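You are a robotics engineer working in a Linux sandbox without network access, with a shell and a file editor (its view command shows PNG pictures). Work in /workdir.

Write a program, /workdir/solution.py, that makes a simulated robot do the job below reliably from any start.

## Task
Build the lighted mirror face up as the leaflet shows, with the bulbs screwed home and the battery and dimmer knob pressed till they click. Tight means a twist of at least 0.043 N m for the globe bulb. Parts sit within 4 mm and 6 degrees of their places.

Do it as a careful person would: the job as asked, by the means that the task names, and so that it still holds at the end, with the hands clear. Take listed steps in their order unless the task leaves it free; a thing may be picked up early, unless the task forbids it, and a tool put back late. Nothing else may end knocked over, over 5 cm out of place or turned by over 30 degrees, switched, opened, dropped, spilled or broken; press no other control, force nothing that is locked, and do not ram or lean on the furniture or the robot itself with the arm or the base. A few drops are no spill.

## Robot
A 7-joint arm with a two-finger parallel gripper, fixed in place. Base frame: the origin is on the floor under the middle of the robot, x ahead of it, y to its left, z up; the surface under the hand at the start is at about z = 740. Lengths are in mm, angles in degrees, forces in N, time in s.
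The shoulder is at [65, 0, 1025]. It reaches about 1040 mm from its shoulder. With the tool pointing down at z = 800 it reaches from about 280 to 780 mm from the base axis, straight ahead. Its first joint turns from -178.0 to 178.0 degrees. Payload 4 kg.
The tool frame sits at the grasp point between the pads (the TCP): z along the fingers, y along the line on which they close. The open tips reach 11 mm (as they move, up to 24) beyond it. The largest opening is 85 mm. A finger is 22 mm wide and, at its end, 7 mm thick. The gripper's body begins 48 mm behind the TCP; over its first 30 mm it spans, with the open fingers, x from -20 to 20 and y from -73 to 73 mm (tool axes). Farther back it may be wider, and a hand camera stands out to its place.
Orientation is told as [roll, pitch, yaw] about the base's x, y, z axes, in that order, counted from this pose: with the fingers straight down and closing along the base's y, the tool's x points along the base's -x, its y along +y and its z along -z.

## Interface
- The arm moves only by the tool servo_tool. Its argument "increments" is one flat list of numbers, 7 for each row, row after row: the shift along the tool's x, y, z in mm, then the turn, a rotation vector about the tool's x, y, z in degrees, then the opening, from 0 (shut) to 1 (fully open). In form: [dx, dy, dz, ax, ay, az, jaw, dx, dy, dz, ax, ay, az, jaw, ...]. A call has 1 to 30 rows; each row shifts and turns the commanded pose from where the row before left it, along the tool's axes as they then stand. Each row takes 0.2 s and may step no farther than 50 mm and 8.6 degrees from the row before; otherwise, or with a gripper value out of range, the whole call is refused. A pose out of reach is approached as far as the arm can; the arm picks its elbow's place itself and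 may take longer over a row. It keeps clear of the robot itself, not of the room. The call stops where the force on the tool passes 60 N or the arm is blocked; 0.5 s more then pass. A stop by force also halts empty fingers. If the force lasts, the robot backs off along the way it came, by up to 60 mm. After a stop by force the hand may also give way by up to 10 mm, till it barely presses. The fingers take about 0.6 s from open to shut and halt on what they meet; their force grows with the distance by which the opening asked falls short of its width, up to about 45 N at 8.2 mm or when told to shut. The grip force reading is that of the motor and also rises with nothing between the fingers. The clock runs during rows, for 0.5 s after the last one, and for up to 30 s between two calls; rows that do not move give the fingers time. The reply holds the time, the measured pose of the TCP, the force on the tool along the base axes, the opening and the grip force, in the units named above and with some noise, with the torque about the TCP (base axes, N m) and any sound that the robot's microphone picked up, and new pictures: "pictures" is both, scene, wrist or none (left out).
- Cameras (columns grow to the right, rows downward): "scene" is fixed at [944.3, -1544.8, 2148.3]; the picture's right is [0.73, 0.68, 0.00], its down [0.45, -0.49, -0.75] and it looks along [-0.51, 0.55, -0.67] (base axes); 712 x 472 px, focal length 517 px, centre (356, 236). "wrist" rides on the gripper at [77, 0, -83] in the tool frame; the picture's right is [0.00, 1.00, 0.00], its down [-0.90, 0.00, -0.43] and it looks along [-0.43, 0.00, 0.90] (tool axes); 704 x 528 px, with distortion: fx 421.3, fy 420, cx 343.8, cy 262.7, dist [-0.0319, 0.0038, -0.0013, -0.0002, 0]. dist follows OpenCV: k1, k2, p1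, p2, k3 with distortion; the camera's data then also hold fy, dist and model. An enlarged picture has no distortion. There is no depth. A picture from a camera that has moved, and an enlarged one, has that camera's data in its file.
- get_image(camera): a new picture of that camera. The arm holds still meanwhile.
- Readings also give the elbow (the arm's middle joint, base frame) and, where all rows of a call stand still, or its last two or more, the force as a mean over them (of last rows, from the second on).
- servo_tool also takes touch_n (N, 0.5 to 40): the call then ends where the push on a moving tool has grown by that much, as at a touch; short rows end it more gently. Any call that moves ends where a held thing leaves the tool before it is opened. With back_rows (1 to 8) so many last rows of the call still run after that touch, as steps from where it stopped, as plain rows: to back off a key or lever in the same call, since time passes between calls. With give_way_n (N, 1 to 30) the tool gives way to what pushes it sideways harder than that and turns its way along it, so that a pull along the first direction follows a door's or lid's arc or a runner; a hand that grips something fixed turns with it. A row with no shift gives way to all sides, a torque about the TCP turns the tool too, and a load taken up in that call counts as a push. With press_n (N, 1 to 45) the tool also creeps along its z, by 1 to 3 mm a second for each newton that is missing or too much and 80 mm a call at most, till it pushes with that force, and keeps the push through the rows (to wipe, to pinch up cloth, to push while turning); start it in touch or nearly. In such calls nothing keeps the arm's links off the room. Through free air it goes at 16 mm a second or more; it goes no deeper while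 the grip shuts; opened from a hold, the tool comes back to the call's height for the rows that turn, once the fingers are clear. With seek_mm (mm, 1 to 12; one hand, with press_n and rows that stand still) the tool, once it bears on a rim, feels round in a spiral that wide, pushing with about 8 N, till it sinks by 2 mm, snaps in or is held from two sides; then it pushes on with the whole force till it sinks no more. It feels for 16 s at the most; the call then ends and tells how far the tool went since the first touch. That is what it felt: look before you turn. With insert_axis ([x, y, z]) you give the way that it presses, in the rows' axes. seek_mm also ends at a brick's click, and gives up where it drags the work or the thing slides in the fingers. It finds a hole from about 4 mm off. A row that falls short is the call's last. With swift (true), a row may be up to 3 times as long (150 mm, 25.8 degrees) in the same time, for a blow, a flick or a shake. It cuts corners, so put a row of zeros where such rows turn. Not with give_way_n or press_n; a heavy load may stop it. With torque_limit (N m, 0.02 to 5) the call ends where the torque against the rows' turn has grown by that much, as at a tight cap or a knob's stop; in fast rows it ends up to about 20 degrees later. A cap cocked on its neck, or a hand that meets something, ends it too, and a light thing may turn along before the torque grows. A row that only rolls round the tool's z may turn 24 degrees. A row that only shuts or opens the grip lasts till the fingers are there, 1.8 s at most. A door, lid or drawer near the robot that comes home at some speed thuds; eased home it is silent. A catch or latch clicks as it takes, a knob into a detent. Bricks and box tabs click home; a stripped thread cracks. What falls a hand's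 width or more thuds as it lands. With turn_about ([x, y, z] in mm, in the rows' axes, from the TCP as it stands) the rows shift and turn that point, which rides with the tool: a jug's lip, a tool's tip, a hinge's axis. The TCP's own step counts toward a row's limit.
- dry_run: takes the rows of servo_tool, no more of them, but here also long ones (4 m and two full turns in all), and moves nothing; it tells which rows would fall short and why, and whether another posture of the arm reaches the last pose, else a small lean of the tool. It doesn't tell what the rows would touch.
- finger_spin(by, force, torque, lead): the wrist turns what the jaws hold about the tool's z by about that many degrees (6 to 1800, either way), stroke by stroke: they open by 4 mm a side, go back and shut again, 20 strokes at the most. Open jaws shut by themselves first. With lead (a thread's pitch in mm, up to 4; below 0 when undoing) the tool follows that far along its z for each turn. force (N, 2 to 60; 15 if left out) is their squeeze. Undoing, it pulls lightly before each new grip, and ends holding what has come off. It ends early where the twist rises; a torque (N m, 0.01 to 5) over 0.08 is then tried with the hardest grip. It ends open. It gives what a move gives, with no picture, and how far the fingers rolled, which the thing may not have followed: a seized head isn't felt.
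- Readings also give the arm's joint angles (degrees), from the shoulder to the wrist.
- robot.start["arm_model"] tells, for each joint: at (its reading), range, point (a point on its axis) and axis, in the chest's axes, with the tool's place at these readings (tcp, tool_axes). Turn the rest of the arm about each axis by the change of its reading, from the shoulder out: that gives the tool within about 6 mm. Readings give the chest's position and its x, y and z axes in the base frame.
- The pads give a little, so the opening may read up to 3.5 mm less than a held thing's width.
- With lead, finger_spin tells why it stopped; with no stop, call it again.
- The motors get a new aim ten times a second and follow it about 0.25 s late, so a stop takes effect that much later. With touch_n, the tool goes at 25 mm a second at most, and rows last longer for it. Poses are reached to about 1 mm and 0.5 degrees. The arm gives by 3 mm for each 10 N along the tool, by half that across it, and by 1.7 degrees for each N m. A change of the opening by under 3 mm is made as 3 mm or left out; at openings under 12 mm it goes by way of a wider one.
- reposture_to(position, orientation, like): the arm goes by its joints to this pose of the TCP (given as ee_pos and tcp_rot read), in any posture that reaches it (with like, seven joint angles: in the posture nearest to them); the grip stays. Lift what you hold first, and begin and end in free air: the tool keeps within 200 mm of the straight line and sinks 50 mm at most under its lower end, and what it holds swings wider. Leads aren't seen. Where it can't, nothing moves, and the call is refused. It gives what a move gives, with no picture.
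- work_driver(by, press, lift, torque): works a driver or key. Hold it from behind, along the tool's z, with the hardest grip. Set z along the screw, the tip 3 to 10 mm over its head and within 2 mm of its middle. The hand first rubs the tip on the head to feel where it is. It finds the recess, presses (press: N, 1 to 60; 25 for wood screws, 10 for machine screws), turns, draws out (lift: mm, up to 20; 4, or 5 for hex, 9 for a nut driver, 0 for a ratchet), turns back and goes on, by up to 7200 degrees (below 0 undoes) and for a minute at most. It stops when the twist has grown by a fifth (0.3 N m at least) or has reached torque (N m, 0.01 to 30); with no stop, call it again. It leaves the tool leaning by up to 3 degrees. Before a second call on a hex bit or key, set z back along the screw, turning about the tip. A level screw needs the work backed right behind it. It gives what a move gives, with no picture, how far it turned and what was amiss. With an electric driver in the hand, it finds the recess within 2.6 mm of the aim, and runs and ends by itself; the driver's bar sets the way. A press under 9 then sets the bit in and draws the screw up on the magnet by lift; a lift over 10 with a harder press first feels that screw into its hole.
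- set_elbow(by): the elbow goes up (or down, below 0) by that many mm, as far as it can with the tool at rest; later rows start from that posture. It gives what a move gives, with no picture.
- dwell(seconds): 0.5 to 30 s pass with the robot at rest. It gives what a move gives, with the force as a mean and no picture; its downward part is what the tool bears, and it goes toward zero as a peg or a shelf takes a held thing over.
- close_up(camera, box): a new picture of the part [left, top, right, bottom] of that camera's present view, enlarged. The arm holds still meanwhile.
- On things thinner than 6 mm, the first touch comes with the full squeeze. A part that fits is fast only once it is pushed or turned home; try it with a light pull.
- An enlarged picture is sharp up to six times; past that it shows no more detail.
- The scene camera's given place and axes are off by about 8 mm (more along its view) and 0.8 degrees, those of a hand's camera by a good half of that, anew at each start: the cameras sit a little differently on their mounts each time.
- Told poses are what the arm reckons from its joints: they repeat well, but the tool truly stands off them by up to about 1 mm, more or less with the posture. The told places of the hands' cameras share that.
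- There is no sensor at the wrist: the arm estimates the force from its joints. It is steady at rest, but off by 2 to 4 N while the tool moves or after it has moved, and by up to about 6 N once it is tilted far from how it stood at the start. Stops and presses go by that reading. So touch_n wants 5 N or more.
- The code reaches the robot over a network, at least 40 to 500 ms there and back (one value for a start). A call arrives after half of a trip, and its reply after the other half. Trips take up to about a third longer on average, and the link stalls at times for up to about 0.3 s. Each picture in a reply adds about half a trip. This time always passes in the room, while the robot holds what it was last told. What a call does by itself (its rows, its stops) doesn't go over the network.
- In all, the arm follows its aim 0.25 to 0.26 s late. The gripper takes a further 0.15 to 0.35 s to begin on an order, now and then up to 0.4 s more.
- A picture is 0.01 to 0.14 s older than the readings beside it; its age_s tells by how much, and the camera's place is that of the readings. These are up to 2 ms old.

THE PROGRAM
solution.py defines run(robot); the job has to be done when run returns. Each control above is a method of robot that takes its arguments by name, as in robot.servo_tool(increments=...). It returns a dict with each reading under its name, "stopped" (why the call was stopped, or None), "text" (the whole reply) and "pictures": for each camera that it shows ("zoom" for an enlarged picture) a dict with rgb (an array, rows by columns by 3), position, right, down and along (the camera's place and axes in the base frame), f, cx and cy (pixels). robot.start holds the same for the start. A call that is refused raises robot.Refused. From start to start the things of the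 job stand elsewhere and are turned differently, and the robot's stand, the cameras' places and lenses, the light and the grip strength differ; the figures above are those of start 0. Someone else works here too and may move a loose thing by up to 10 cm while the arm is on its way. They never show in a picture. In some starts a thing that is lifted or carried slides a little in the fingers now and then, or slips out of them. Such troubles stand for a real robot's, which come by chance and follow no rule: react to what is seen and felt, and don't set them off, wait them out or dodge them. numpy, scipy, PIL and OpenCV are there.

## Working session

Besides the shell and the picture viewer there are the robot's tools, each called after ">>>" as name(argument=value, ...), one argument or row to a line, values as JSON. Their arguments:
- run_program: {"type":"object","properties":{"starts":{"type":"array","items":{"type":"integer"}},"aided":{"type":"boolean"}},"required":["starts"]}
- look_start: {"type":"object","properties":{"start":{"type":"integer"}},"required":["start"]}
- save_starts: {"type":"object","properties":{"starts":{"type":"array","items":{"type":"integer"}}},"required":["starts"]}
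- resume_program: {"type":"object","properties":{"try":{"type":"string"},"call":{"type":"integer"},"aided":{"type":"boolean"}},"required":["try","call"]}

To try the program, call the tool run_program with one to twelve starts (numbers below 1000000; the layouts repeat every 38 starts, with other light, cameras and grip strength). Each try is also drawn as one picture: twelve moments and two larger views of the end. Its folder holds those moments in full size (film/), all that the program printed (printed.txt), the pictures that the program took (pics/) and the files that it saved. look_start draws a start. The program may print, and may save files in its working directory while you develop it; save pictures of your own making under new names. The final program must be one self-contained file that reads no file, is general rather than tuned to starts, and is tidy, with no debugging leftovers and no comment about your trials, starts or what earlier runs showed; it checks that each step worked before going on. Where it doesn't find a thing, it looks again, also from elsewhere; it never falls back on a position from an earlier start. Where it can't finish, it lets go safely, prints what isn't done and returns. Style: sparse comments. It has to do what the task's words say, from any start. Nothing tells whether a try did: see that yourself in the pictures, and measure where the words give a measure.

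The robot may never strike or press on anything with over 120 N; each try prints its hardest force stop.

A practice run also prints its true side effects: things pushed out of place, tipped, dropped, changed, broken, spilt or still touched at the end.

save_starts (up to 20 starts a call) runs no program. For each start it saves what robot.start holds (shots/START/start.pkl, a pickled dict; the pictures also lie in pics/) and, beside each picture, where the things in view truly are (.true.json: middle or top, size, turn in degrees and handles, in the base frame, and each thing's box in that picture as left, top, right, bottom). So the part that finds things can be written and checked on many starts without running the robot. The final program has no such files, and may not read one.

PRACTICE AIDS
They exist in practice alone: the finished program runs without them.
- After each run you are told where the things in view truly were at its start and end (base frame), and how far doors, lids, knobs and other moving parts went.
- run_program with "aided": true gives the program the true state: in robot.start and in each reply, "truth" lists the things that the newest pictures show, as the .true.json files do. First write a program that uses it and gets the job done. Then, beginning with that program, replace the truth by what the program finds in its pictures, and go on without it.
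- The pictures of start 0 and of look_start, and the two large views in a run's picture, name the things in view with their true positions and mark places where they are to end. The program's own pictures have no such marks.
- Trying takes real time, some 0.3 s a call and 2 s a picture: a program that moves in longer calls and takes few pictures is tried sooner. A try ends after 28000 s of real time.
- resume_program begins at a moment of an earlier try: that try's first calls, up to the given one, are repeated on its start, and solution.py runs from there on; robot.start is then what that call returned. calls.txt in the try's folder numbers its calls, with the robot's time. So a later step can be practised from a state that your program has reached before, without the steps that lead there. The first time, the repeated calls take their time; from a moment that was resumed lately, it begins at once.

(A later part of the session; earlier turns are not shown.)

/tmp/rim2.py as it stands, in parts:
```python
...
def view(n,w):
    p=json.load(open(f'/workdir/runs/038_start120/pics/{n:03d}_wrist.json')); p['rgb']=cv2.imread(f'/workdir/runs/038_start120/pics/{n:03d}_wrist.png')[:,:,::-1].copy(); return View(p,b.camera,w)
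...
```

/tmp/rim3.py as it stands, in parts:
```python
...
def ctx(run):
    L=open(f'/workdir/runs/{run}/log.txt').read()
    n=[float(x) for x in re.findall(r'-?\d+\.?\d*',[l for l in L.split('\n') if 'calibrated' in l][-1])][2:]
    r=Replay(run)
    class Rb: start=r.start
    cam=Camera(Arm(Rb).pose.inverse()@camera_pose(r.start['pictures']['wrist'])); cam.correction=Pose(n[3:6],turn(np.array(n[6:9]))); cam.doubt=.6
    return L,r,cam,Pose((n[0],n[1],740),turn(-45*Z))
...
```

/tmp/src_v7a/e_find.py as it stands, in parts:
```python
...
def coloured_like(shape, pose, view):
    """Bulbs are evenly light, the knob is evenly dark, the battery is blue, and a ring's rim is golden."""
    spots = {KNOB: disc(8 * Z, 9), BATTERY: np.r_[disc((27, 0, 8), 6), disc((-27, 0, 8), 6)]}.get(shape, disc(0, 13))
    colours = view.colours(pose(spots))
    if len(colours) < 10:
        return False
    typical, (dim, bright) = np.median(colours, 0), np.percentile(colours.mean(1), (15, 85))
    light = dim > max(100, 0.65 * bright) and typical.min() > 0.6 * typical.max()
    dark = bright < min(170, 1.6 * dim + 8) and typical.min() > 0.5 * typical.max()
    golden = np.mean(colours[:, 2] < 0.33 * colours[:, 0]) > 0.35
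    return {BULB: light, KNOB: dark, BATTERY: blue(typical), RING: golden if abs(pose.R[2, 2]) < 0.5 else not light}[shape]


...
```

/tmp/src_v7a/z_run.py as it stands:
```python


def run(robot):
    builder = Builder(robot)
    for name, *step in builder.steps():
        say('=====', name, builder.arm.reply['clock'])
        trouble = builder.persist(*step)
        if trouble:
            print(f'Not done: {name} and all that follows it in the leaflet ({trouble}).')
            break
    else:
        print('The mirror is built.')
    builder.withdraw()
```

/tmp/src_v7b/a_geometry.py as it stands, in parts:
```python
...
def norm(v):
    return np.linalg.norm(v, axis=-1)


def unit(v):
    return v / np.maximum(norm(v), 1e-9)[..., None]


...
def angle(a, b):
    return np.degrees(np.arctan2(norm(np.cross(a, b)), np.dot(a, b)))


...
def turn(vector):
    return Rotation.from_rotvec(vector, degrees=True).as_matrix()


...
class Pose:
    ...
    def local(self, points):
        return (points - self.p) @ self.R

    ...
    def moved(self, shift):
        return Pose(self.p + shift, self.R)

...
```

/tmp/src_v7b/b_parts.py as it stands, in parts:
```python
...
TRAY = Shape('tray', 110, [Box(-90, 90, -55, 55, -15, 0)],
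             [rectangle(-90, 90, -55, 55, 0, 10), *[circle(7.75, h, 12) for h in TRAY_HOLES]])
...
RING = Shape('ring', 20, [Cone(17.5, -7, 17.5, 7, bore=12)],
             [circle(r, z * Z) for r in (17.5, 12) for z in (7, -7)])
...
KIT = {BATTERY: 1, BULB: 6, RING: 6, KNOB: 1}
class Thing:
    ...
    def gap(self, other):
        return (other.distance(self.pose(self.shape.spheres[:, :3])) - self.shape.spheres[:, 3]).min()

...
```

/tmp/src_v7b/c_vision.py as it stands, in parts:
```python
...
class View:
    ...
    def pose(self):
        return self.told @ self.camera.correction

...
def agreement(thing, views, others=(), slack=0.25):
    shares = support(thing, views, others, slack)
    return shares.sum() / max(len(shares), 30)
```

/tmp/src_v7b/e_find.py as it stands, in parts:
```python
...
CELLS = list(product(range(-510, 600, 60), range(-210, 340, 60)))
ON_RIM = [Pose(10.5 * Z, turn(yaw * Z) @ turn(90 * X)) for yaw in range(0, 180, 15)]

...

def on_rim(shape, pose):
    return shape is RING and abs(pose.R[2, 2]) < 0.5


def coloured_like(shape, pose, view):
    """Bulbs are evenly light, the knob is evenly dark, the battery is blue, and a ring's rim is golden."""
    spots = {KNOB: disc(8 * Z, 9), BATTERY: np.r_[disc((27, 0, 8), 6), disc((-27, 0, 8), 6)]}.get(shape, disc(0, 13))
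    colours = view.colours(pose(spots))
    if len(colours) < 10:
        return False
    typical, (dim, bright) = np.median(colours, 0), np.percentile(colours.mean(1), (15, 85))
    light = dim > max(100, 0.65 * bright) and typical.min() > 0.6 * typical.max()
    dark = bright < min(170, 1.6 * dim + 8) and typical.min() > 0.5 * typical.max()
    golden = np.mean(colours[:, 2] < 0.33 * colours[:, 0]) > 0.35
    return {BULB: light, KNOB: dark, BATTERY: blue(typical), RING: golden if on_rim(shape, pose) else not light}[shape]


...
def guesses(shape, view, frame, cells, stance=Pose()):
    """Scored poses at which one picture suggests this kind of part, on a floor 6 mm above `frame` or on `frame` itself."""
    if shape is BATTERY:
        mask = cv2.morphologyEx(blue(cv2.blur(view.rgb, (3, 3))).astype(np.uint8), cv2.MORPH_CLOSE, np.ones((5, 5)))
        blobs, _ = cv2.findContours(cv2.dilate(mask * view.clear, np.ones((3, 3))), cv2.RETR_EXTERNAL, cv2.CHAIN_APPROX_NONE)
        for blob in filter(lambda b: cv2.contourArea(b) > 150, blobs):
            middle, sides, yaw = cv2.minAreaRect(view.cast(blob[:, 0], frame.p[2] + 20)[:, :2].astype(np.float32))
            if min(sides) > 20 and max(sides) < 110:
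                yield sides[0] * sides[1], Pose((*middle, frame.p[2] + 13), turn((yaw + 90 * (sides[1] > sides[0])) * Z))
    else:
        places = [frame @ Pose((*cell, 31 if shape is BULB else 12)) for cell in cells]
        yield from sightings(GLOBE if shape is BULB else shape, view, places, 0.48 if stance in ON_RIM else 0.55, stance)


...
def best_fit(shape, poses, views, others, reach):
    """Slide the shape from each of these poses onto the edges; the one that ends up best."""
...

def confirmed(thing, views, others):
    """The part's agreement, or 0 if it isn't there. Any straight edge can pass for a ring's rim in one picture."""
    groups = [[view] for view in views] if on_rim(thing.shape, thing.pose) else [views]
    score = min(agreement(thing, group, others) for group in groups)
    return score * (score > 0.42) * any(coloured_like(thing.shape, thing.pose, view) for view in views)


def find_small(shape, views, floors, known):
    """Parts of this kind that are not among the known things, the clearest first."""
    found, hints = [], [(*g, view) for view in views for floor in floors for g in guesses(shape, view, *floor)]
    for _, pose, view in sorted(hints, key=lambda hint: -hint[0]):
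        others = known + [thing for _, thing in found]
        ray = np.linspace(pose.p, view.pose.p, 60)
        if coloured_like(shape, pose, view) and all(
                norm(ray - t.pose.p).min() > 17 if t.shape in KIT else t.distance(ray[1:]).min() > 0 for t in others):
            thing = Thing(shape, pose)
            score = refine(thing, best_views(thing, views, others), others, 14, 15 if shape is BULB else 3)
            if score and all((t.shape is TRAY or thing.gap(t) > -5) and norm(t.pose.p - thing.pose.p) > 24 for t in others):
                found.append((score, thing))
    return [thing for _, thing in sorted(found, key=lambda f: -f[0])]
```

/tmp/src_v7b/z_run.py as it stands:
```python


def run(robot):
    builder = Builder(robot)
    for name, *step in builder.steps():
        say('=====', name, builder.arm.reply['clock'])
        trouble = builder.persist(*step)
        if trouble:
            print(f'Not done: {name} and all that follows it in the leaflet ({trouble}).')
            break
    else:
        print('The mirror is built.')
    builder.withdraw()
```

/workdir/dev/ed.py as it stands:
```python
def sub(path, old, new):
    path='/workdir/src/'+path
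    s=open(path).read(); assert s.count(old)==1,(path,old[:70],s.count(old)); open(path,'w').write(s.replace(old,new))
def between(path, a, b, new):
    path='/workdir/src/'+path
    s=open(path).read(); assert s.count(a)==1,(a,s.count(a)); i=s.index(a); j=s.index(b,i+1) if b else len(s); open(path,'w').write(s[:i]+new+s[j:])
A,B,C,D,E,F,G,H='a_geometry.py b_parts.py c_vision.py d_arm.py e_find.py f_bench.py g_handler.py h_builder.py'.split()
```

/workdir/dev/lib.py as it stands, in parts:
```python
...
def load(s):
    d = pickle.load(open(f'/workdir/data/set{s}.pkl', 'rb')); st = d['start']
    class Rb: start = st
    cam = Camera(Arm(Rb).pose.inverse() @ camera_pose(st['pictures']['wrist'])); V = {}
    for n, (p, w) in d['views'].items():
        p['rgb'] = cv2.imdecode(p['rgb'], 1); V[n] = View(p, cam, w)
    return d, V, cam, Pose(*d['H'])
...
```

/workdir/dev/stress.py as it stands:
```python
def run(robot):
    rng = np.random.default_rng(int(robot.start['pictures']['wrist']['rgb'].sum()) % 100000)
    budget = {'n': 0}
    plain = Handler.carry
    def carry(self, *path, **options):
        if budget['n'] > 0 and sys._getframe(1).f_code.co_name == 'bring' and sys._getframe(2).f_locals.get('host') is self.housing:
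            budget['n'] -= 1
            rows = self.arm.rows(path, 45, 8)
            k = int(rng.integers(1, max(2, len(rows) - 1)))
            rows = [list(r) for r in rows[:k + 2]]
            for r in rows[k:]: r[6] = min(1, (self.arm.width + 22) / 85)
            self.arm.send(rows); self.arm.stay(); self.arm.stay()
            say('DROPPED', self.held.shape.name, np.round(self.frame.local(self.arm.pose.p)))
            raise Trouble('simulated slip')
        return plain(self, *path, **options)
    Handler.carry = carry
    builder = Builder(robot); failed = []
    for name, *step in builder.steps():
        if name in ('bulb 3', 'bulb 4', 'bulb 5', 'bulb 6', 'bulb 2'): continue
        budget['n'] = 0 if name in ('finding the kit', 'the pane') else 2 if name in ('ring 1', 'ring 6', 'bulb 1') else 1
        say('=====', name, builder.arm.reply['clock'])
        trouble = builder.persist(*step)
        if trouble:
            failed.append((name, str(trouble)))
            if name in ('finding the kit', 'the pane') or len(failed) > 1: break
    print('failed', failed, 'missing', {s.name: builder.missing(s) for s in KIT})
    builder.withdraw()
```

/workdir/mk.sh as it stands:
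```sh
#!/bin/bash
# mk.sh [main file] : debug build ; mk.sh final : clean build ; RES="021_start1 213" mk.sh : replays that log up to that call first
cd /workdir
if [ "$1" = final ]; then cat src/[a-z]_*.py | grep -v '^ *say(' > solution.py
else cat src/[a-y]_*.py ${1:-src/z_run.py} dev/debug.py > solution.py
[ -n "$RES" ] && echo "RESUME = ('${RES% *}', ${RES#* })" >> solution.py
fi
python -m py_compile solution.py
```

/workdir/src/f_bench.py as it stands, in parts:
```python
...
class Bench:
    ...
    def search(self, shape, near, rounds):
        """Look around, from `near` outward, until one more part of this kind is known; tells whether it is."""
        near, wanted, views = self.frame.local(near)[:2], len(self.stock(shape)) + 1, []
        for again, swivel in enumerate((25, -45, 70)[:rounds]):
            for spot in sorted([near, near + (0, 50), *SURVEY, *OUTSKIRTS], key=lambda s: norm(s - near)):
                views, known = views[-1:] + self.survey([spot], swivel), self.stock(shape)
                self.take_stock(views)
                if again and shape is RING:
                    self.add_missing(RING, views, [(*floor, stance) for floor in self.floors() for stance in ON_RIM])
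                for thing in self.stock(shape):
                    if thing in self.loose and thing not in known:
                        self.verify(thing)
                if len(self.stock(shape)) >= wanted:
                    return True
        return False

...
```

>>> run_program(
  starts=[202,203,204,205,207,209],
  aided=true,
)

```text
start 202: the program ran to its end; ended at 3520 s after 2037 calls; force stops 0; side effects: none; picture: runs/049_start202/film.png
truly, at the start (base frame, mm): mirror housing middle [365.0, 436.0, 777.0], turned -45.0 degrees; mirror pane middle [139.0, 626.0, 771.0], turned -45.0 degrees; trim ring middle [200.0, 329.0, 751.0], turned 134.0 degrees; trim ring middle [448.0, 197.0, 753.0], turned 46.0 degrees; trim ring middle [425.0, 135.0, 753.0], turned -34.0 degrees; trim ring middle [646.0, 158.0, 753.0], turned 164.0 degrees; trim ring middle [548.0, 87.0, 753.0], turned 64.0 degrees; trim ring middle [473.0, 100.0, 753.0], turned -54.0 degrees; battery pack middle [331.0, 222.0, 754.0], turned 146.0 degrees; globe bulb middle [496.0, 305.0, 775.0], turned -45.0 degrees; globe bulb middle [545.0, 255.0, 775.0], turned -45.0 degrees; globe bulb middle [595.0, 206.0, 775.0], turned -45.0 degrees; globe bulb middle [545.0, 354.0, 775.0], turned -45.0 degrees; globe bulb middle [517.0, 172.0, 762.0], turned -49.0 degrees; globe bulb middle [579.0, 149.0, 762.0], turned 35.0 degrees; project board middle [340.0, 411.0, 755.0], turned -45.0 degrees
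truly, at the end (base frame, mm): mirror housing middle [365.0, 436.0, 777.0], turned -45.0 degrees; mirror pane middle [365.0, 437.0, 790.0], turned -45.0 degrees; trim ring middle [517.0, 368.0, 763.0], turned -138.0 degrees; trim ring middle [291.0, 510.0, 798.0], turned 159.0 degrees; trim ring middle [339.0, 558.0, 797.0], turned -82.0 degrees; trim ring middle [243.0, 462.0, 800.0], turned -4.0 degrees; trim ring middle [439.0, 361.0, 798.0], turned 2.0 degrees; trim ring middle [487.0, 410.0, 797.0], turned 19.0 degrees; battery pack middle [387.0, 253.0, 768.0], turned 166.0 degrees; globe bulb middle [496.0, 305.0, 775.0], turned -45.0 degrees; globe bulb middle [545.0, 255.0, 775.0], turned -45.0 degrees; globe bulb middle [595.0, 206.0, 775.0], turned -45.0 degrees; globe bulb middle [546.0, 354.0, 775.0], turned -41.0 degrees; globe bulb middle [533.0, 172.0, 762.0], turned -6.0 degrees; globe bulb middle [579.0, 149.0, 762.0], turned 35.0 degrees; black dimmer knob middle [27.0, 500.0, 752.0], turned 167.0 degrees
failed [('the battery', 'a battery was not found'), ('ring 5', 'the ring is not in its place')] missing {'battery': 1, 'bulb': 0, 'ring': 1, 'knob': 0}

start 203: the program ran to its end; ended at 2443 s after 1697 calls; force stops 0; side effects: none; picture: runs/049_start203/film.png
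truly, at the start (base frame, mm): mirror housing middle [506.0, 506.0, 777.0], turned -45.0 degrees; mirror pane middle [280.0, 697.0, 771.0], turned -45.0 degrees; trim ring middle [588.0, 326.0, 753.0], turned -45.0 degrees; trim ring middle [651.0, 280.0, 753.0], turned 87.0 degrees; trim ring middle [684.0, 230.0, 753.0], turned -45.0 degrees; trim ring middle [322.0, 409.0, 750.0], turned -83.0 degrees; trim ring middle [573.0, 198.0, 753.0], turned 72.0 degrees; trim ring middle [636.0, 182.0, 753.0], turned -45.0 degrees; battery pack middle [465.0, 336.0, 754.0], turned -95.0 degrees; globe bulb middle [637.0, 375.0, 775.0], turned -45.0 degrees; globe bulb middle [538.0, 264.0, 762.0], turned 168.0 degrees; globe bulb middle [719.0, 172.0, 762.0], turned -42.0 degrees; globe bulb middle [841.0, 240.0, 761.0], turned -67.0 degrees; globe bulb middle [736.0, 375.0, 775.0], turned -45.0 degrees; globe bulb middle [902.0, 378.0, 756.0], turned 122.0 degrees; black dimmer knob middle [258.0, 473.0, 748.0], turned 85.0 degrees
truly, at the end (base frame, mm): mirror housing middle [462.0, 582.0, 777.0], turned -64.0 degrees; mirror pane middle [461.0, 586.0, 820.0], turned -64.0 degrees; trim ring middle [587.0, 326.0, 753.0], turned -45.0 degrees; trim ring middle [650.0, 280.0, 753.0], turned 87.0 degrees; trim ring middle [684.0, 230.0, 753.0], turned -45.0 degrees; trim ring middle [432.0, 548.0, 835.0], turned 74.0 degrees; trim ring middle [682.0, 131.0, 753.0], turned -121.0 degrees; trim ring middle [626.0, 188.0, 753.0], turned 135.0 degrees; battery pack middle [455.0, 511.0, 808.0], turned -132.0 degrees; globe bulb middle [637.0, 376.0, 775.0], turned -45.0 degrees; globe bulb middle [537.0, 264.0, 762.0], turned 170.0 degrees; globe bulb middle [719.0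, 172.0, 762.0], turned -42.0 degrees; globe bulb middle [841.0, 240.0, 761.0], turned -67.0 degrees; globe bulb middle [736.0, 376.0, 775.0], turned -45.0 degrees; globe bulb middle [902.0, 378.0, 756.0], turned 122.0 degrees; black dimmer knob middle [258.0, 473.0, 748.0], turned 85.0 degrees
failed [('the battery', 'a battery was not found'), ('ring 1', 'the housing was not found again')] missing {'battery': 1, 'bulb': 0, 'ring': 1, 'knob': 0}

start 204: the program ran to its end; ended at 1527 s after 721 calls; force stops 0; side effects: none; picture: runs/049_start204/film.png
truly, at the start (base frame, mm): mirror housing middle [365.0, 515.0, 777.0], turned -45.0 degrees; mirror pane middle [139.0, 708.0, 771.0], turned -45.0 degrees; trim ring middle [343.0, 357.0, 753.0], turned 49.0 degrees; trim ring middle [515.0, 270.0, 753.0], turned 103.0 degrees; trim ring middle [551.0, 171.0, 753.0], turned 19.0 degrees; trim ring middle [381.0, 299.0, 753.0], turned -140.0 degrees; trim ring middle [465.0, 180.0, 753.0], turned 112.0 degrees; trim ring middle [699.0, 317.0, 753.0], turned 52.0 degrees; battery pack middle [248.0, 413.0, 754.0], turned -144.0 degrees; globe bulb middle [495.0, 384.0, 775.0], turned -45.0 degrees; globe bulb middle [544.0, 334.0, 775.0], turned -45.0 degrees; globe bulb middle [614.0, 246.0, 762.0], turned 28.0 degrees; globe bulb middle [666.0, 432.0, 756.0], turned 1.0 degrees; globe bulb middle [594.0, 383.0, 775.0], turned -45.0 degrees; globe bulb middle [435.0, 254.0, 762.0], turned -104.0 degrees
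truly, at the end (base frame, mm): mirror housing middle [365.0, 516.0, 777.0], turned -45.0 degrees; mirror pane middle [365.0, 517.0, 787.0], turned -46.0 degrees; trim ring middle [487.0, 489.0, 796.0], turned -33.0 degrees; trim ring middle [242.0, 543.0, 796.0], turned 38.0 degrees; trim ring middle [438.0, 441.0, 796.0], turned 61.0 degrees; trim ring middle [339.0, 638.0, 796.0], turned -43.0 degrees; trim ring middle [291.0, 590.0, 796.0], turned -2.0 degrees; trim ring middle [390.0, 393.0, 796.0], turned -85.0 degrees; globe bulb middle [488.0, 579.0, 766.0], turned -43.0 degrees; globe bulb middle [339.0, 639.0, 821.0], turned -130.0 degrees; globe bulb middle [614.0, 246.0, 762.0], turned 29.0 degrees; globe bulb middle [666.0, 432.0, 756.0], turned 1.0 degrees; globe bulb middle [594.0, 382.0, 775.0], turned -51.0 degrees; globe bulb middle [435.0, 254.0, 762.0], turned -105.0 degrees; black dimmer knob middle [312.0, 464.0, 797.0], turned -29.0 degrees; project board middle [340.0, 491.0, 755.0], turned -45.0 degrees
failed [] missing {'battery': 0, 'bulb': 0, 'ring': 0, 'knob': 0}

start 205: the program ran to its end; ended at 2115 s after 1232 calls; force stops 0; side effects: none; picture: runs/049_start205/film.png
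truly, at the start (base frame, mm): mirror housing middle [259.0, 542.0, 777.0], turned -45.0 degrees; mirror pane middle [33.0, 733.0, 771.0], turned -45.0 degrees; trim ring middle [494.0, 211.0, 753.0], turned 0.0 degrees; trim ring middle [388.0, 313.0, 753.0], turned -45.0 degrees; trim ring middle [421.0, 233.0, 753.0], turned -71.0 degrees; trim ring middle [210.0, 305.0, 747.0], turned -151.0 degrees; trim ring middle [325.0, 246.0, 753.0], turned -30.0 degrees; trim ring middle [369.0, 188.0, 753.0], turned -154.0 degrees; battery pack middle [243.0, 363.0, 754.0], turned -53.0 degrees; globe bulb middle [390.0, 411.0, 775.0], turned -45.0 degrees; globe bulb middle [439.0, 361.0, 775.0], turned -45.0 degrees; globe bulb middle [568.0, 302.0, 762.0], turned -103.0 degrees; globe bulb middle [463.0, 490.0, 762.0], turned 140.0 degrees; globe bulb middle [549.0, 457.0, 756.0], turned 28.0 degrees; globe bulb middle [538.0, 361.0, 775.0], turned -45.0 degrees; black dimmer knob middle [137.0, 478.0, 754.0], turned 53.0 degrees
truly, at the end (base frame, mm): mirror housing middle [260.0, 544.0, 777.0], turned -45.0 degrees; mirror pane middle [259.0, 545.0, 787.0], turned -45.0 degrees; trim ring middle [335.0, 471.0, 796.0], turned 162.0 degrees; trim ring middle [138.0, 570.0, 796.0], turned -110.0 degrees; trim ring middle [382.0, 519.0, 796.0], turned -55.0 degrees; trim ring middle [287.0, 423.0, 796.0], turned 95.0 degrees; trim ring middle [233.0, 666.0, 796.0], turned -107.0 degrees; globe bulb middle [390.0, 412.0, 775.0], turned -45.0 degrees; globe bulb middle [233.0, 667.0, 821.0], turned -85.0 degrees; globe bulb middle [569.0, 302.0, 762.0], turned -103.0 degrees; globe bulb middle [463.0, 491.0, 762.0], turned 156.0 degrees; globe bulb middle [549.0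, 457.0, 756.0], turned 28.0 degrees; globe bulb middle [538.0, 362.0, 775.0], turned -45.0 degrees; black dimmer knob middle [350.0, 252.0, 754.0], turned 67.0 degrees; project board middle [234.0, 517.0, 755.0], turned -45.0 degrees
failed [('the knob', 'the knob did not go in')] missing {'battery': 0, 'bulb': 0, 'ring': 0, 'knob': 0}

start 207: the program ran to its end; ended at 5346 s after 2369 calls; force stops 0; side effects: glo knob on the floor; picture: runs/049_start207/film.png
truly, at the start (base frame, mm): mirror housing middle [353.0, 427.0, 777.0], turned -45.0 degrees; mirror pane middle [128.0, 620.0, 771.0], turned -45.0 degrees; trim ring middle [273.0, 278.0, 753.0], turned 0.0 degrees; trim ring middle [516.0, 181.0, 753.0], turned 46.0 degrees; trim ring middle [561.0, 133.0, 753.0], turned 85.0 degrees; trim ring middle [357.0, 219.0, 753.0], turned -159.0 degrees; trim ring middle [428.0, 137.0, 753.0], turned 153.0 degrees; trim ring middle [475.0, 77.0, 753.0], turned -147.0 degrees; battery pack middle [191.0, 378.0, 754.0], turned -96.0 degrees; globe bulb middle [483.0, 296.0, 775.0], turned -45.0 degrees; globe bulb middle [532.0, 246.0, 775.0], turned -45.0 degrees; globe bulb middle [581.0, 196.0, 775.0], turned -45.0 degrees; globe bulb middle [689.0, 173.0, 762.0], turned -15.0 degrees; globe bulb middle [611.0, 371.0, 756.0], turned 7.0 degrees; globe bulb middle [668.0, 265.0, 762.0], turned -70.0 degrees; black dimmer knob middle [92.0, 444.0, 754.0], turned 144.0 degrees
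truly, at the end (base frame, mm): mirror housing middle [353.0, 428.0, 777.0], turned -45.0 degrees; mirror pane middle [354.0, 429.0, 787.0], turned -46.0 degrees; trim ring middle [327.0, 550.0, 796.0], turned -111.0 degrees; trim ring middle [426.0, 353.0, 796.0], turned -94.0 degrees; trim ring middle [231.0, 455.0, 796.0], turned -101.0 degrees; trim ring middle [475.0, 400.0, 796.0], turned 134.0 degrees; trim ring middle [353.0, 427.0, 796.0], turned -40.0 degrees; trim ring middle [279.0, 502.0, 796.0], turned -134.0 degrees; globe bulb middle [601.0, 345.0, 763.0], turned -111.0 degrees; globe bulb middle [328.0, 550.0, 821.0], turned -74.0 degrees; globe bulb middle [689.0, 173.0, 762.0], turned -15.0 degrees; globe bulb middle [610.0, 381.0, 756.0], turned -47.0 degrees; globe bulb middle [668.0, 265.0, 762.0], turned -70.0 degrees; mirror leaflet middle [601.0, 562.0, 873.0], turned -48.0 degrees
failed [('ring 6', 'no way to take a ring'), ('the knob', 'a knob was not found')] missing {'battery': 0, 'bulb': 0, 'ring': 0, 'knob': 1}

start 209: the program ran to its end; ended at 1087 s after 560 calls; force stops 0; side effects: none; picture: runs/049_start209/film.png
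truly, at the start (base frame, mm): mirror housing middle [436.0, 436.0, 777.0], turned -45.0 degrees; mirror pane middle [209.0, 626.0, 771.0], turned -45.0 degrees; trim ring middle [656.0, 96.0, 753.0], turned 59.0 degrees; trim ring middle [565.0, 207.0, 753.0], turned -45.0 degrees; trim ring middle [613.0, 159.0, 753.0], turned -45.0 degrees; trim ring middle [371.0, 221.0, 750.0], turned -176.0 degrees; trim ring middle [505.0, 164.0, 753.0], turned -165.0 degrees; trim ring middle [552.0, 95.0, 753.0], turned 53.0 degrees; battery pack middle [310.0, 327.0, 754.0], turned -58.0 degrees; globe bulb middle [510.0, 253.0, 762.0], turned -49.0 degrees; globe bulb middle [616.0, 255.0, 775.0], turned -45.0 degrees; globe bulb middle [665.0, 206.0, 775.0], turned -45.0 degrees; globe bulb middle [763.0, 310.0, 757.0], turned 46.0 degrees; globe bulb middle [665.0, 305.0, 775.0], turned -45.0 degrees; globe bulb middle [715.0, 255.0, 775.0], turned -45.0 degrees; project board middle [411.0, 411.0, 755.0], turned -45.0 degrees
truly, at the end (base frame, mm): mirror housing middle [436.0, 436.0, 777.0], turned -45.0 degrees; mirror pane middle [436.0, 437.0, 787.0], turned -45.0 degrees; trim ring middle [656.0, 96.0, 753.0], turned 59.0 degrees; trim ring middle [552.0, 222.0, 753.0], turned -40.0 degrees; trim ring middle [613.0, 159.0, 753.0], turned -45.0 degrees; trim ring middle [589.0, 223.0, 753.0], turned 41.0 degrees; trim ring middle [558.0, 410.0, 796.0], turned 54.0 degrees; globe bulb middle [541.0, 185.0, 762.0], turned -74.0 degrees; globe bulb middle [616.0, 255.0, 775.0], turned -45.0 degrees; globe bulb middle [666.0, 206.0, 775.0], turned -45.0 degrees; globe bulb middle [763.0, 310.0, 757.0], turned 46.0 degrees; globe bulb middle [665.0, 305.0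, 775.0], turned -45.0 degrees; globe bulb middle [715.0, 255.0, 775.0], turned -45.0 degrees; project board middle [411.0, 411.0, 755.0], turned -45.0 degrees
failed [('ring 3', 'the fingers were stopped on their way to the ring'), ('ring 4', 'the fingers were stopped on their way to the ring')] missing {'battery': 0, 'bulb': 0, 'ring': 0, 'knob': 0}
```

```bash
cd /workdir; for d in runs/049_start*; do echo "== $d"; grep -E "TROUBLE|=====|not verified" $d/log.txt | grep -v "simulated" | cut -c1-100 | sed 's/TROUBLE//; s/Trouble//' | awk '{printf "%s | ", $0} END {print ""}' | cut -c1-1500; grep -c DROPPED $d/log.txt; done
```

```text
== runs/049_start202
[0] ===== finding the kit 0.0 | [36] ===== the battery 39.8 | [232] not verified battery@[ 147 -124    5] t17/90 err[ -4.2  -9.  -22.8] yaw0.7 | [240] not verified battery@[ 147 -124    7] t19/90 err[ -4.7  -8.9 -21.3] yaw0.9 | [321]  install ('a battery was not found')  | [401] not verified battery@[ 150 -126   39] t28/90 err[ -3.9 -13.   11.2] yaw3.0 | [488]  install ('a battery was not found')  | [568] not verified battery@[ 150 -126   39] t31/90 err[ -4.  -12.5  11.2] yaw2.6 | [658] not verified battery@[820 -34  45] t15 | [662]  install ('a battery was not found')  | [742] not verified battery@[ 149 -126   39] t29/90 err[ -4.  -12.4  11.5] yaw2.3 | [832] not verified battery@[788 -33  54] t19 | [836]  install ('a battery was not found')  | [916] not verified battery@[ 149 -126   35] t26/90 err[ -3.8 -12.2   7.5] yaw1.5 | [1003]  install ('a battery was not found')  | [1083] not verified battery@[ 149 -126   30] t18/90 err[ -4.1 -12.4   1.9] yaw1.4 | [1173] not verified battery@[788 -34  55] t17 | [1177]  install ('a battery was not found')  | [1257] not verified battery@[ 149 -126   35] t27/90 err[ -3.9 -12.1   7.5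] yaw1.6 | [1344]  install ('a battery was not found')  | [1344] ===== the pane 2311.3 | [1375] ===== ring 1 2373.2 | [1438] ===== ring 2 2462.1 | [1464] not verified ring@[156  62  12] t16/138 err[  2.9   2.2 -10.5] | [1472] not verified ring@[156  59  22] t16/138 err[ 0.2 -0.4 -0.5] | [1531] not verified ring@[-239 -244   18] t84 | [1545] not verified ring@[ 
7
== runs/049_start203
[0] ===== finding the kit 0.0 | [36] ===== the battery 40.6 | [74] not verified battery@[ 55 -48  53] t9/90 err[-11.2  -8.5 -15.4] yaw2.1 | [82] not verified battery@[ 57 -35  49] t14/90 err[ -0.8  -0.7 -19.2] yaw7.1 | [132] not verified battery@[ 59 -32  44] t13/90 err[  2.9  -0.3 -24.2] yaw0.1 | [140] not verified battery@[ 76 -26  54] t25/90 err[ 19.   -7.7 -13.8] yaw-1.6 | [261] not verified battery@[ 76 -26  55] t26/90 err[ 19.1  -7.  -12.9] yaw-1.2 | [269] not verified battery@[ 77 -27  52] t20/90 err[ 19.   -8.5 -16. ] yaw-1.8 | [298] not verified battery@[ 53 -47  60] t12/90 err[-11.4  -6.3  -7.8] yaw0.4 | [346]  install ('a battery was not found')  | [438] not verified battery@[ 76 -26  54] t24/90 err[ 19.   -7.1 -13.9] yaw-1.0 | [446] not verified battery@[ 76 -26  53] t24/90 err[ 19.4  -7.7 -14.6] yaw-1.7 | [475] not verified battery@[ 54 -47  58] t12/90 err[-11.5  -6.9  -9.6] yaw-0.0 | [523]  install ('a battery was not found')  | [558] not verified battery@[ 56 -48  53] t12/90 err[-10.7  -8.6 -15.1] yaw2.5 | [566] not verified battery@[ 58 -35  55] t26/90 err[  0.1  -1.6 -13.4] yaw8.3 | [616] not verified battery@[ 52 -36  52] t10/90 err[ -4.7   2.6 -16.4] yaw-0.2 | [624] not verified battery@[ 76 -26  53] t22/90 err[ 19.5  -7.6 -14.5] yaw-1.8 | [705]  install ('a battery was not found')  | [740] not verified battery@[ 57 -34  50] t15/90 err[  0.4   0.5 -17.8] yaw5.1 | [748] not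 verified battery@[ 57 -33  51] t19/90 err[  0.7   0.7 -17.4] yaw4.2 | [798] not verif
3
== runs/049_start204
[0] ===== finding the kit 0.0 | [36] ===== the battery 52.6 | [92] ===== the pane 170.7 | [125] ===== ring 1 244.2 | [187] ===== ring 2 348.6 | [217] not verified ring@[ 100 -127   53] t15 | [225] not verified ring@[  92 -127   52] t16 | [252] ===== ring 3 468.3 | [291] ===== ring 4 535.8 | [330] ===== ring 5 600.6 | [369] ===== ring 6 665.3 | [460] not verified ring@[-101   53   76] t85/0 err[ -7.5 -14.7  20. ] | [468] not verified ring@[125 -63  64] t1/139 err[ 0.4  0.3 -2.3] | [476] not verified ring@[126 -63  63] t5/139 err[ 0.8  0.1 -2.7] | [484] not verified ring@[-149 -239   25] t82 | [492] not verified ring@[-167 -252   26] t82 | [500] not verified ring@[125 -64  56] t6/139 err[ -0.1  -0.3 -10.4] | [511] not verified ring@[124  70  69] t99/0 err[ 15.  -12.1  12.7] | [565] ===== bulb 1 1155.0 | [660] ===== the knob 1426.1 | [689] not verified knob@[ -47 -122   13] t7/0 err[ 0.4 -0.1 -0.8] | 
12
== runs/049_start205
[0] ===== finding the kit 0.0 | [36] ===== the battery 39.6 | [144] ===== the pane 195.7 | [191] ===== ring 1 261.7 | [250] ===== ring 2 338.8 | [289] ===== ring 3 392.7 | [328] ===== ring 4 448.7 | [367] ===== ring 5 507.1 | [407] ===== ring 6 564.6 | [466] ===== bulb 1 645.8 | [543] ===== the knob 867.6 | [645]  install ('the knob did not go in')  | [740]  install ('the knob did not go in')  | [836]  install ('the knob did not go in')  | [931]  install ('the knob did not go in')  | [1026]  install ('the knob did not go in')  | [1122]  install ('the knob did not go in')  | [1218]  install ('the knob did not go in')  | 
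12
== runs/049_start207
[0] ===== finding the kit 0.0 | [45] ===== the battery 60.3 | [96] ===== the pane 160.0 | [127]  fit_pane ('the pane is not down on the housing')  | [161] ===== ring 1 294.6 | [220] ===== ring 2 382.6 | [259] ===== ring 3 440.7 | [339] not verified ring@[  54 -217   37] t92 | [347] not verified ring@[ 195 -219    7] t80 | [355] not verified ring@[ 77 -69  59] t81 | [375] not verified ring@[ 388 -231   26] t92 | [383] not verified ring@[ 375 -230   36] t89 | [391] not verified ring@[114  77  80] t91/0 err[13.2 -0.7 23.9] | [408] not verified ring@[ 454 -236   24] t88 | [435] ===== ring 4 928.5 | [490] ===== ring 5 1015.6 | [545] ===== ring 6 1104.0 | [612] not verified ring@[ 154 -218   13] t78 | [629] not verified ring@[-269 -220   23] t81 | [637] not verified ring@[-268 -220   24] t81 | [648] not verified ring@[ 389 -231   34] t89 | [656] not verified ring@[ 390 -230   16] t92 | [673] not verified ring@[ 466 -237   13] t92 | [681] not verified ring@[ 467 -236   14] t89 | [698] not verified ring@[  90 -234   14] t90 | [706] not verified ring@[   2 -220   14] t81 | [717] not verified ring@[ 463 -214   25] t86 | [725] not verified ring@[ 149 -216   29] t87 | [733] not verified ring@[-87 -87  52] t88/0 err[ -0.2 -25.7  -4.4] | [747] not verified ring@[-197 -219   32] t82 | [755] not verified ring@[-197 -220   25] t82 | [775] not verified ring@[-496 -241   30] t0 | [783] not verified ring@[-499 -244   25] t0 | [786]  install ('a ring was not found')  | [854] not verified ring@[  
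10
== runs/049_start209
[0] ===== finding the kit 0.0 | [57] ===== the battery 78.5 | [77] not verified battery@[ -58 -155   43] t0 | [136] ===== the pane 229.1 | [167] ===== ring 1 292.8 | [226] ===== ring 2 384.0 | [297] not verified ring@[  73 -104   32] t85 | [311] not verified ring@[-59  35  63] t86 | [334] not verified ring@[268 -30  35] t97/38 err[16.9 15.6 13.5] | [342] not verified ring@[273 -33  34] t91/38 err[18.4  9.  11.9] | [369] ===== ring 3 785.6 | [380]  install ('the fingers were stopped on their way to the ring')  | [392]  install ('the fingers were stopped on their way to the ring')  | [404]  install ('the fingers were stopped on their way to the ring')  | [416]  install ('the fingers were stopped on their way to the ring')  | [428]  install ('the fingers were stopped on their way to the ring')  | [440]  install ('the fingers were stopped on their way to the ring')  | [452]  install ('the fingers were stopped on their way to the ring')  | [464]  install ('the fingers were stopped on their way to the ring')  | [464] ===== ring 4 933.4 | [475]  install ('the fingers were stopped on their way to the ring')  | [487]  install ('the fingers were stopped on their way to the ring')  | [499]  install ('the fingers were stopped on their way to the ring')  | [511]  install ('the fingers were stopped on their way to the ring')  | [523]  install ('the fingers were stopped on their way to the ring')  | [535]  install ('the fingers were stopped on their way to the ring')  | [547]  install ('the
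4
```

```bash
cd /workdir; f(){ awk -v a=$2 -v b=$3 '{n=substr($1,2)+0; if(n>=a&&n<=b) print}' runs/049_start$1/log.txt | grep -v -E "firm|level|way out|^\S+ found *$" | cut -c1-170; }; echo 209; f 209 226 405 | grep -v -E "track|in hand|lowered|in seat|cocked"; echo 207;  f 207 786 1100 | grep -v "not verified" | tail -22
```

```text
209
[226] ===== ring 2 384.0
[229] pick ring@[ 240 -143   12] t0/0 err[-0.7 -0.2 -0.7] 0.73 moved [-0.13  0.36 -0.44] lean 0.0 jaw 50 roll -65.16 ease 78.31
[232] gripped 34.8 [-0.6   0.   20.12]
[237] DROPPED ring [191. -36. 117.]
[237] TROUBLE install Trouble('simulated slip') 
[241] gone bulb@[175 -73  25] t69
[241] found bulb@[ 259 -104   25] t70/68 err[-0.2 -0.5  0.6]
[292] found ring@[  73 -101   26] t94
[297] not verified ring@[  73 -104   32] t85
[306] found ring@[-57  38  68] t91
[311] not verified ring@[-59  35  63] t86
[329] found ring@[272 -47  32] t92/38 err[ 7.3 -0.  10.5]
[334] not verified ring@[268 -30  35] t97/38 err[16.9 15.6 13.5]
[337] found ring@[272 -47  32] t92/38 err[ 7.3 -0.  10.5]
[342] not verified ring@[273 -33  34] t91/38 err[18.4  9.  11.9]
[345] found ring@[  -1 -233   24] t81
[350] inspected ring@[   3 -234   11] t77
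[353] pick ring@[ 322 -159   13] t0/0 err[-1.  -0.5 -0.2] 0.77 moved [0.1  0.22 0.01] lean 0.0 jaw 50 roll -55.85 ease 74.93
[356] gripped 34.5 [ 0.28  0.   20.38]
[369] ===== ring 3 785.6
[372] pick ring@[253 -70  12] t0/0 err[-0.5 -0.4 -0.6] 0.49 moved [-0.22  0.11  0.01] lean 0.0 jaw 50 roll 22.78 ease 68.9
[380] inspected ring@[244 -69  12] t0/0 err[-0.9 -1.  -0.5]
[380] TROUBLE install Trouble('the fingers were stopped on their way to the ring') 
[384] pick ring@[244 -70  12] t0/0 err[-1.3 -1.6 -1.1] 0.63 moved [-0.32 -0.61 -0.54] lean 0.0 jaw 50 roll 36.94 ease 69.27
[392] inspected ring@[239 -70  13] t0/0 err[-0.6 -0.7  0.1]
[392] TROUBLE install Trouble('the fingers were stopped on their way to the ring') 
[396] pick ring@[240 -70  13] t0/0 err[-0.3 -1.1  0.2] 0.6 moved [ 0.32 -0.41  0.08] lean 0.0 jaw 50 roll 21.39 ease 69.47
[404] inspected ring@[233 -69  13] t0/0 err[-0.5 -0.9  0.1]
[404] TROUBLE install Trouble('the fingers were stopped on their way to the ring') 
207
[1024] inspected ring@[-105  -69   56] t0/0 err[ 0.1 -0.2  0.5]
[1024] TROUBLE install Trouble('no way to take a ring') 
[1024] ===== bulb 1 2633.7
[1027] in seat ring@[-105   68   57] t1/0 err[-0.7 -0.5  0.4] 0.82 0.82 [-0.23 -0.5   0.49]
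[1030] pick bulb@[185   1  44] t1/0 err[ 0.2 -0.6  1. ] 0.96 moved [1.02 0.36 0.84] lean 0.0 jaw 52.6 roll -34.59 ease 70.45
[1033] gripped 37.6 [0.18 0.   9.17]
[1038] DROPPED bulb [ 32.   7. 192.]
[1038] TROUBLE fit_bulb Trouble('simulated slip') 
[1057] found bulb@[ 43 127  39] t59/68 err[-6.5 -3.  19. ]
[1062] found bulb@[ 33 129  19] t66/68 err[-1.1 -1.1 -0.8]
[1065] in seat ring@[-105   68   57] t1/0 err[-0.8 -0.7  0.5] 0.84 0.84 [-0.21 -0.74  0.61]
[1068] pick bulb@[255   1  44] t0/0 err[ 0.4 -0.6  1.3] 0.93 moved [0.85 0.1  0.87] lean 0.0 jaw 52.6 roll -27.3 ease 67.72
[1071] gripped 37.6 [0.58 0.   8.33]
[1076] DROPPED bulb [105.   4. 186.]
[1076] TROUBLE fit_bulb Trouble('simulated slip') 
[1080] gone bulb@[228 147  20] t67/68 err[ 0.7 -9.9  0.7]
[1080] found bulb@[238 120  25] t92/89 err[-1.9 -1.4  2.2] bulb@[217 149  24] t65/68 err[ 8.8 -5.   4.8]
[1085] inspected bulb@[239 122  23] t90/89 err[ 0.3 -1.2 -0.2]
[1090] inspected bulb@[221 154  19] t66/68 err[ 0.2 -0.6 -0.2]
[1093] in seat ring@[-106   68   57] t1/0 err[-0.8 -0.6  0.5] 0.83 0.83 [-0.29 -0.57  0.54]
[1096] pick bulb@[325   1  44] t0/0 err[ 0.4 -0.5  1.1] 0.94 moved [0.83 0.11 1.  ] lean 0.0 jaw 52.6 roll -20.71 ease 64.44
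[1099] gripped 37.6 [0.84 0.   8.96]
```

```bash
cd /workdir && f(){ awk -v a=$2 -v b=$3 '{n=substr($1,2)+0; if(n>=a&&n<=b) print}' runs/049_start$1/log.txt | grep -v -E "firm|level|way out|^\S+ found *$" | cut -c1-150; }; f 207 259 300 | grep -v -E "track|in hand|lowered|cocked" | head -8;  f 207 786 1024 | grep -v -E "not verified|found ring.*t[789][0-9]$" | head -14; cat dev/pics.py; python - <<'E'
import pickle
for run,a,b in (('049_start209',236,385),('049_start207',268,300),('049_start202',50,70),('049_start203',50,75),('049_start205',548,580)):
    s,c=pickle.load(open(f'/workdir/runs/{run}/calls.pkl','rb')); print(run,[i+1 for i in range(a,b) if c[i][0]=='get_image'])
E
```

```text
[259] in seat ring@[105  69  57] t1/0 err[ 0.3 -0.   0.5] 0.75 0.75 [0.11 0.12 0.68]
[259] ===== ring 3 440.7
[262] pick ring@[ 259 -150   13] t0/0 err[-1.1 -0.  -0.4] 0.77 moved [0.34 0.6  0.35] lean 0.0 jaw 50 roll -65.95 ease 55.13
[265] gripped 34.0 [-0.7   0.   20.26]
[268] HEARD ['heard: thud']
[270] DROPPED ring [ -9.   2. 166.]
[270] TROUBLE install Trouble('simulated slip') 
[786] TROUBLE install Trouble('a ring was not found') 
[790] in seat ring@[105 -68  53] t0 0.31 0.31 [-0.31 -0.7  -2.71]
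[795] track housing 0.64 [-0.2  -0.05  0.01]
[795] in seat ring@[105 -67  50] t0 0.29 0.29 [ 0.03  0.1  -5.45]
[795] cocked ring@[107 -69  66] t24 0.25
[975] found ring@[-107  -91   67] t94/0 err[-17.2 -14.1  11.2]
[980] inspected ring@[-108  -70   65] t0/0 err[-2.7  0.6  9.3]
[983] pick ring@[-107  -70   64] t0/0 err[-1.7 -0.3  8.1] 0.31 moved [ 0.97 -0.91 -1.17] lean 0.0 jaw 50 roll -57.6 ease 69.27
[988] inspected ring@[-105  -69   57] t0/0 err[-0.  -0.2  0.9]
[988] TROUBLE install Trouble('the ring has moved') 
[989] shift ring@[-105  -69   57] t0/0 err[-0.  -0.2  0.9]
[994] inspected ring@[-105  -69   56] t0/0 err[ 0.1 -0.3 -0.1]
[994] TROUBLE install Trouble('no way to take a ring') 
[995] shift ring@[-105  -69   56] t0/0 err[ 0.1 -0.3 -0.1]
"""pics.py run cols scale idx... : tile wrist pictures of these call numbers"""
import pickle,sys,cv2,numpy as np
st,C=pickle.load(open(f'/workdir/runs/{sys.argv[1]}/calls.pkl','rb')); cols=int(sys.argv[2]); k=float(sys.argv[3]); ims=[]
for a in sys.argv[4:]:
    i=int(a)-1
    while not (C[i][2] and C[i][2].get('pictures')): i-=1
    im=cv2.imdecode(list(C[i][2]['pictures'].values())[0]['rgb'],1)[:,:,::-1].copy(); im=cv2.resize(im,None,fx=k,fy=k,interpolation=cv2.INTER_AREA if k<1 else cv2.INTER_CUBIC)
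    cv2.putText(im,str(i+1),(5,20),0,.7,(0,255,255),2); ims.append(im)
while len(ims)%cols: ims.append(ims[0]*0)
cv2.imwrite('/tmp/a.png',np.vstack([np.hstack(ims[i:i+cols]) for i in range(0,len(ims),cols)]))
049_start209 [241, 244, 247, 250, 253, 256, 259, 262, 265, 268, 271, 274, 277, 280, 283, 286, 289, 292, 295, 297, 300, 303, 306, 309, 311, 314, 317, 320, 323, 326, 329, 332, 334, 337, 340, 342, 345, 348, 350, 353, 360, 363, 369, 372, 378, 380, 384]
049_start207 [274, 277, 280, 283, 286, 289, 292, 295, 298]
049_start202 [51, 54, 57, 60, 63, 66, 69]
049_start203 [51, 54, 57, 60, 63, 66, 69, 72, 74]
049_start205 [558, 561, 563, 566, 573, 576]
```

```bash
cd /workdir && python dev/pics.py 049_start209 2 0.7 241 372 && cp /tmp/a.png /tmp/p1.png && python dev/pics.py 049_start207 2 0.7 274 277 && cp /tmp/a.png /tmp/p2.png && python dev/pics.py 049_start202 1 0.7 60 && cp /tmp/a.png /tmp/p3.png && python dev/pics.py 049_start205 1 0.7 566 && cp /tmp/a.png /tmp/p4.png && python -c "
import cv2,numpy as np
a,b,c,d=[cv2.imread(f'/tmp/p{i}.png') for i in (1,2,3,4)]
cv2.imwrite('/tmp/a.png',np.vstack([a,b,np.hstack([c,d])]))"
```

```text
(no output)
```

View /tmp/a.png

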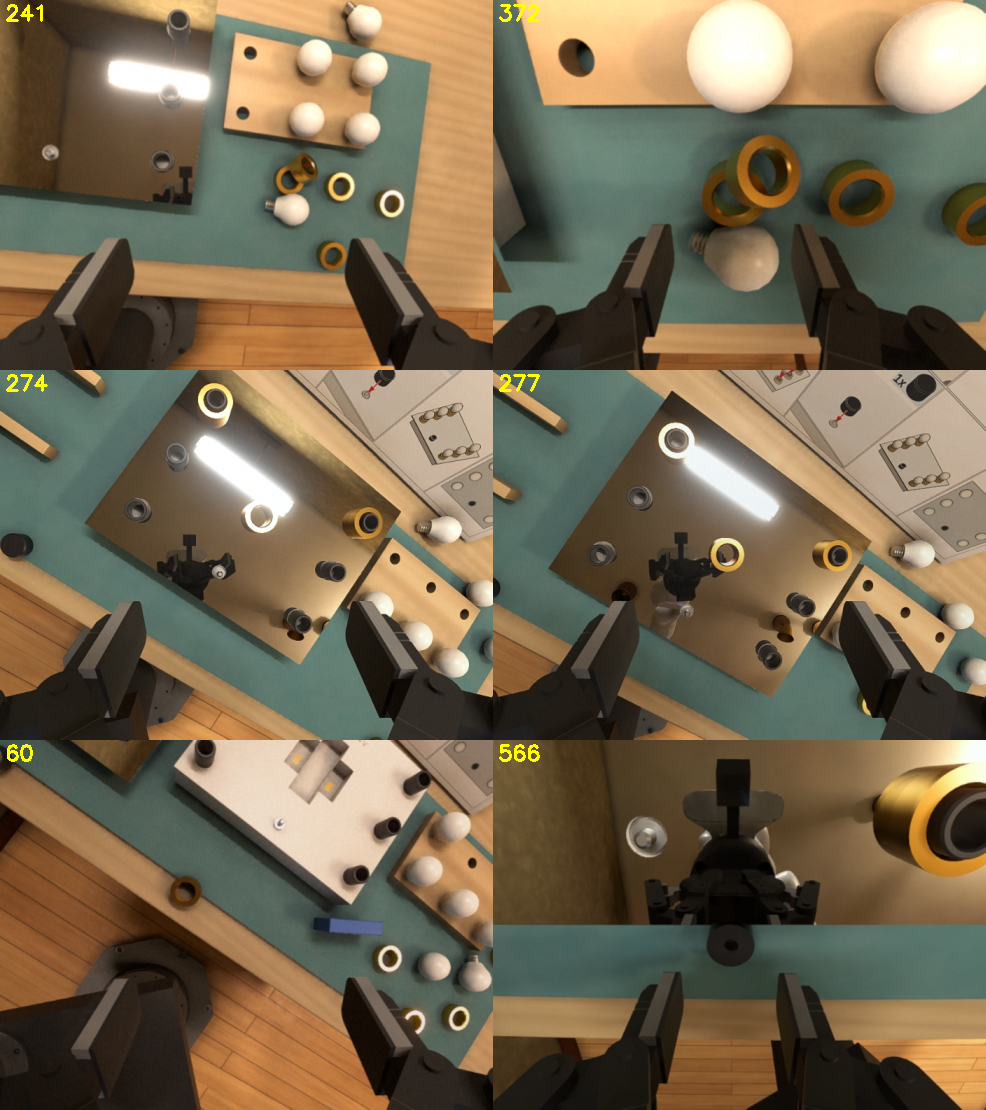

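```bash
cd /workdir && cat > /tmp/e3.py <<'E'
exec(open('/workdir/dev/ed.py').read())
sub(E,'''ON_RIM = [Pose(10.5 * Z, turn(yaw * Z) @ turn(90 * X)) for yaw in range(0, 180, 15)]''',
'''# How a fallen ring may stand: on its rim, or propped on something.
ASKEW = [Pose(10.5 * Z, turn(yaw * Z) @ turn(tilt * X)) for tilt, step in ((90, 15), (40, 30)) for yaw in range(0, 12 * step, step)]''')
sub(E,'''def on_rim(shape, pose):
    return shape is RING and abs(pose.R[2, 2]) < 0.5


''','')
sub(E,'''RING: golden if on_rim(shape, pose) else not light}''','''RING: golden if abs(pose.R[2, 2]) < 0.5 else not light}''')
sub(E,'''0.48 if stance in ON_RIM else 0.55''','''0.48 if stance in ASKEW else 0.55''')
between(E,'''def confirmed(thing, views, others):''','''def find_small(''','''def confirmed(thing, views, others):
    """The part's agreement with the views, or 0 if it isn't there."""
    score = agreement(thing, views, others)
    if thing.shape is RING and abs(thing.pose.R[2, 2]) < 0.87:
        # A straight edge can pass for a tilted ring, but it matches just as well farther along.
        along = unit(np.cross(Z, thing.pose.R[:, 2]))
        beside = max(agreement(Thing(RING, thing.pose.moved(d * along)), views, others) for d in (-18, 18))
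        score = min(agreement(thing, [view], others) for view in views) * (beside < 0.7 * score)
    return score * (score > 0.42) * any(coloured_like(thing.shape, thing.pose, view) for view in views)


''')
sub(E,'''            if score and all((t.shape is TRAY or thing.gap(t) > -5) and norm(t.pose.p - thing.pose.p) > 24 for t in others):
''','''            apart = all(norm(t.pose.p - thing.pose.p) > 24 for t in others if t.shape in KIT)
            if score and apart and all(t.shape is TRAY or thing.gap(t) > -5 for t in others):
''')
sub(F,'for stance in ON_RIM]','for stance in ASKEW]')
E
python /tmp/e3.py; cat > /tmp/rim4.py <<'E'
exec(open('/tmp/rim3.py').read().split('ims=[]')[0])
def test(run,i,p,pair=True):
    L,r,cam,F=ctx(run); idx=[j for j in range(i-1,i-8,-1) if r.calls[j][0]=='get_image'][:2]; vs=[r.view(j,cam) for j in idx]
    t=Thing(RING,best_fit(RING,[Pose(F(p),s.R) for s in ASKEW],vs,[],9)); along=unit(np.cross(Z,t.pose.R[:,2]))
    print(run,i,np.round(F.local(t.pose.p)),round(angle(t.pose.R[:,2],Z)),[round(float(agreement(t,[v])),2) for v in vs],[round(float(agreement(Thing(RING,t.pose.moved(d*along)),vs)),2) for d in (-18,18)],'=>',round(confirmed(t,vs,[]),2))
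print('true')
for a in (('046_start202',1101,(-96,-135,21)),('046_start202',1121,(-97,-134,23)),('046_start203',336,(-132,-31,67)),('049_start209',334,(268,-52,22)),('049_start209',342,(268,-52,22)),('049_start204',468,(125,-63,66)),('049_start202',1472,(156,59,22))): test(*a)
print('false')
for a in (('049_start209',350,(3,-234,11)),('046_start202',1048,(-42,-234,15)),('049_start207',375,(388,-231,26)),('049_start207',629,(-269,-220,23)),('049_start207',355,(77,-69,59)),('049_start209',311,(-59,35,63))): test(*a)
E
python /tmp/rim4.py
```

```text
true
046_start202 1101 [ -96. -135.   21.] 87 [0.65, 0.61] [0.3, 0.31] => 0.61
046_start202 1121 [ -96. -134.   23.] 87 [0.7, 0.73] [0.32, 0.35] => 0.7
046_start203 336 [-133.  -31.   67.] 91 [0.78, 0.63] [0.3, 0.24] => 0.63
049_start209 334 [267. -54.  22.] 38 [0.71, 0.7] [0.04, 0.05] => 0.7
049_start209 342 [267. -54.  21.] 38 [0.7, 0.74] [0.03, 0.05] => 0.7
049_start204 468 [125. -64.  66.] 42 [0.7, 0.74] [0.07, 0.05] => 0.7
049_start202 1472 [156.  60.  22.] 43 [0.51, 0.58] [0.03, 0.04] => 0.51
false
049_start209 350 [  12. -233.   18.] 99 [0.25, 0.55] [0.4, 0.34] => 0.0
046_start202 1048 [ -41. -234.   15.] 99 [0.74, 0.26] [0.53, 0.44] => 0.0
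049_start207 375 [ 386. -235.   26.] 88 [0.61, 0.31] [0.41, 0.43] => 0.0
049_start207 629 [-268. -214.   23.] 83 [0.7, 0.14] [0.4, 0.42] => 0.0
049_start207 355 [ 92. -68.  54.] 88 [0.21, 0.21] [0.22, 0.05] => 0.0
049_start209 311 [-58.  27.  60.] 100 [0.08, 0.27] [0.14, 0.01] => 0.0
```

```bash
cd /workdir && cp -r src /tmp/src_v7c && sed "s/        if name in ('bulb 3'/        if name == 'ring 4': break\n        if name in ('bulb 3'/" dev/stress.py > /tmp/stress2.py && RES="049_start209 237" ./mk.sh /tmp/stress2.py
```

```text
(no output)
```

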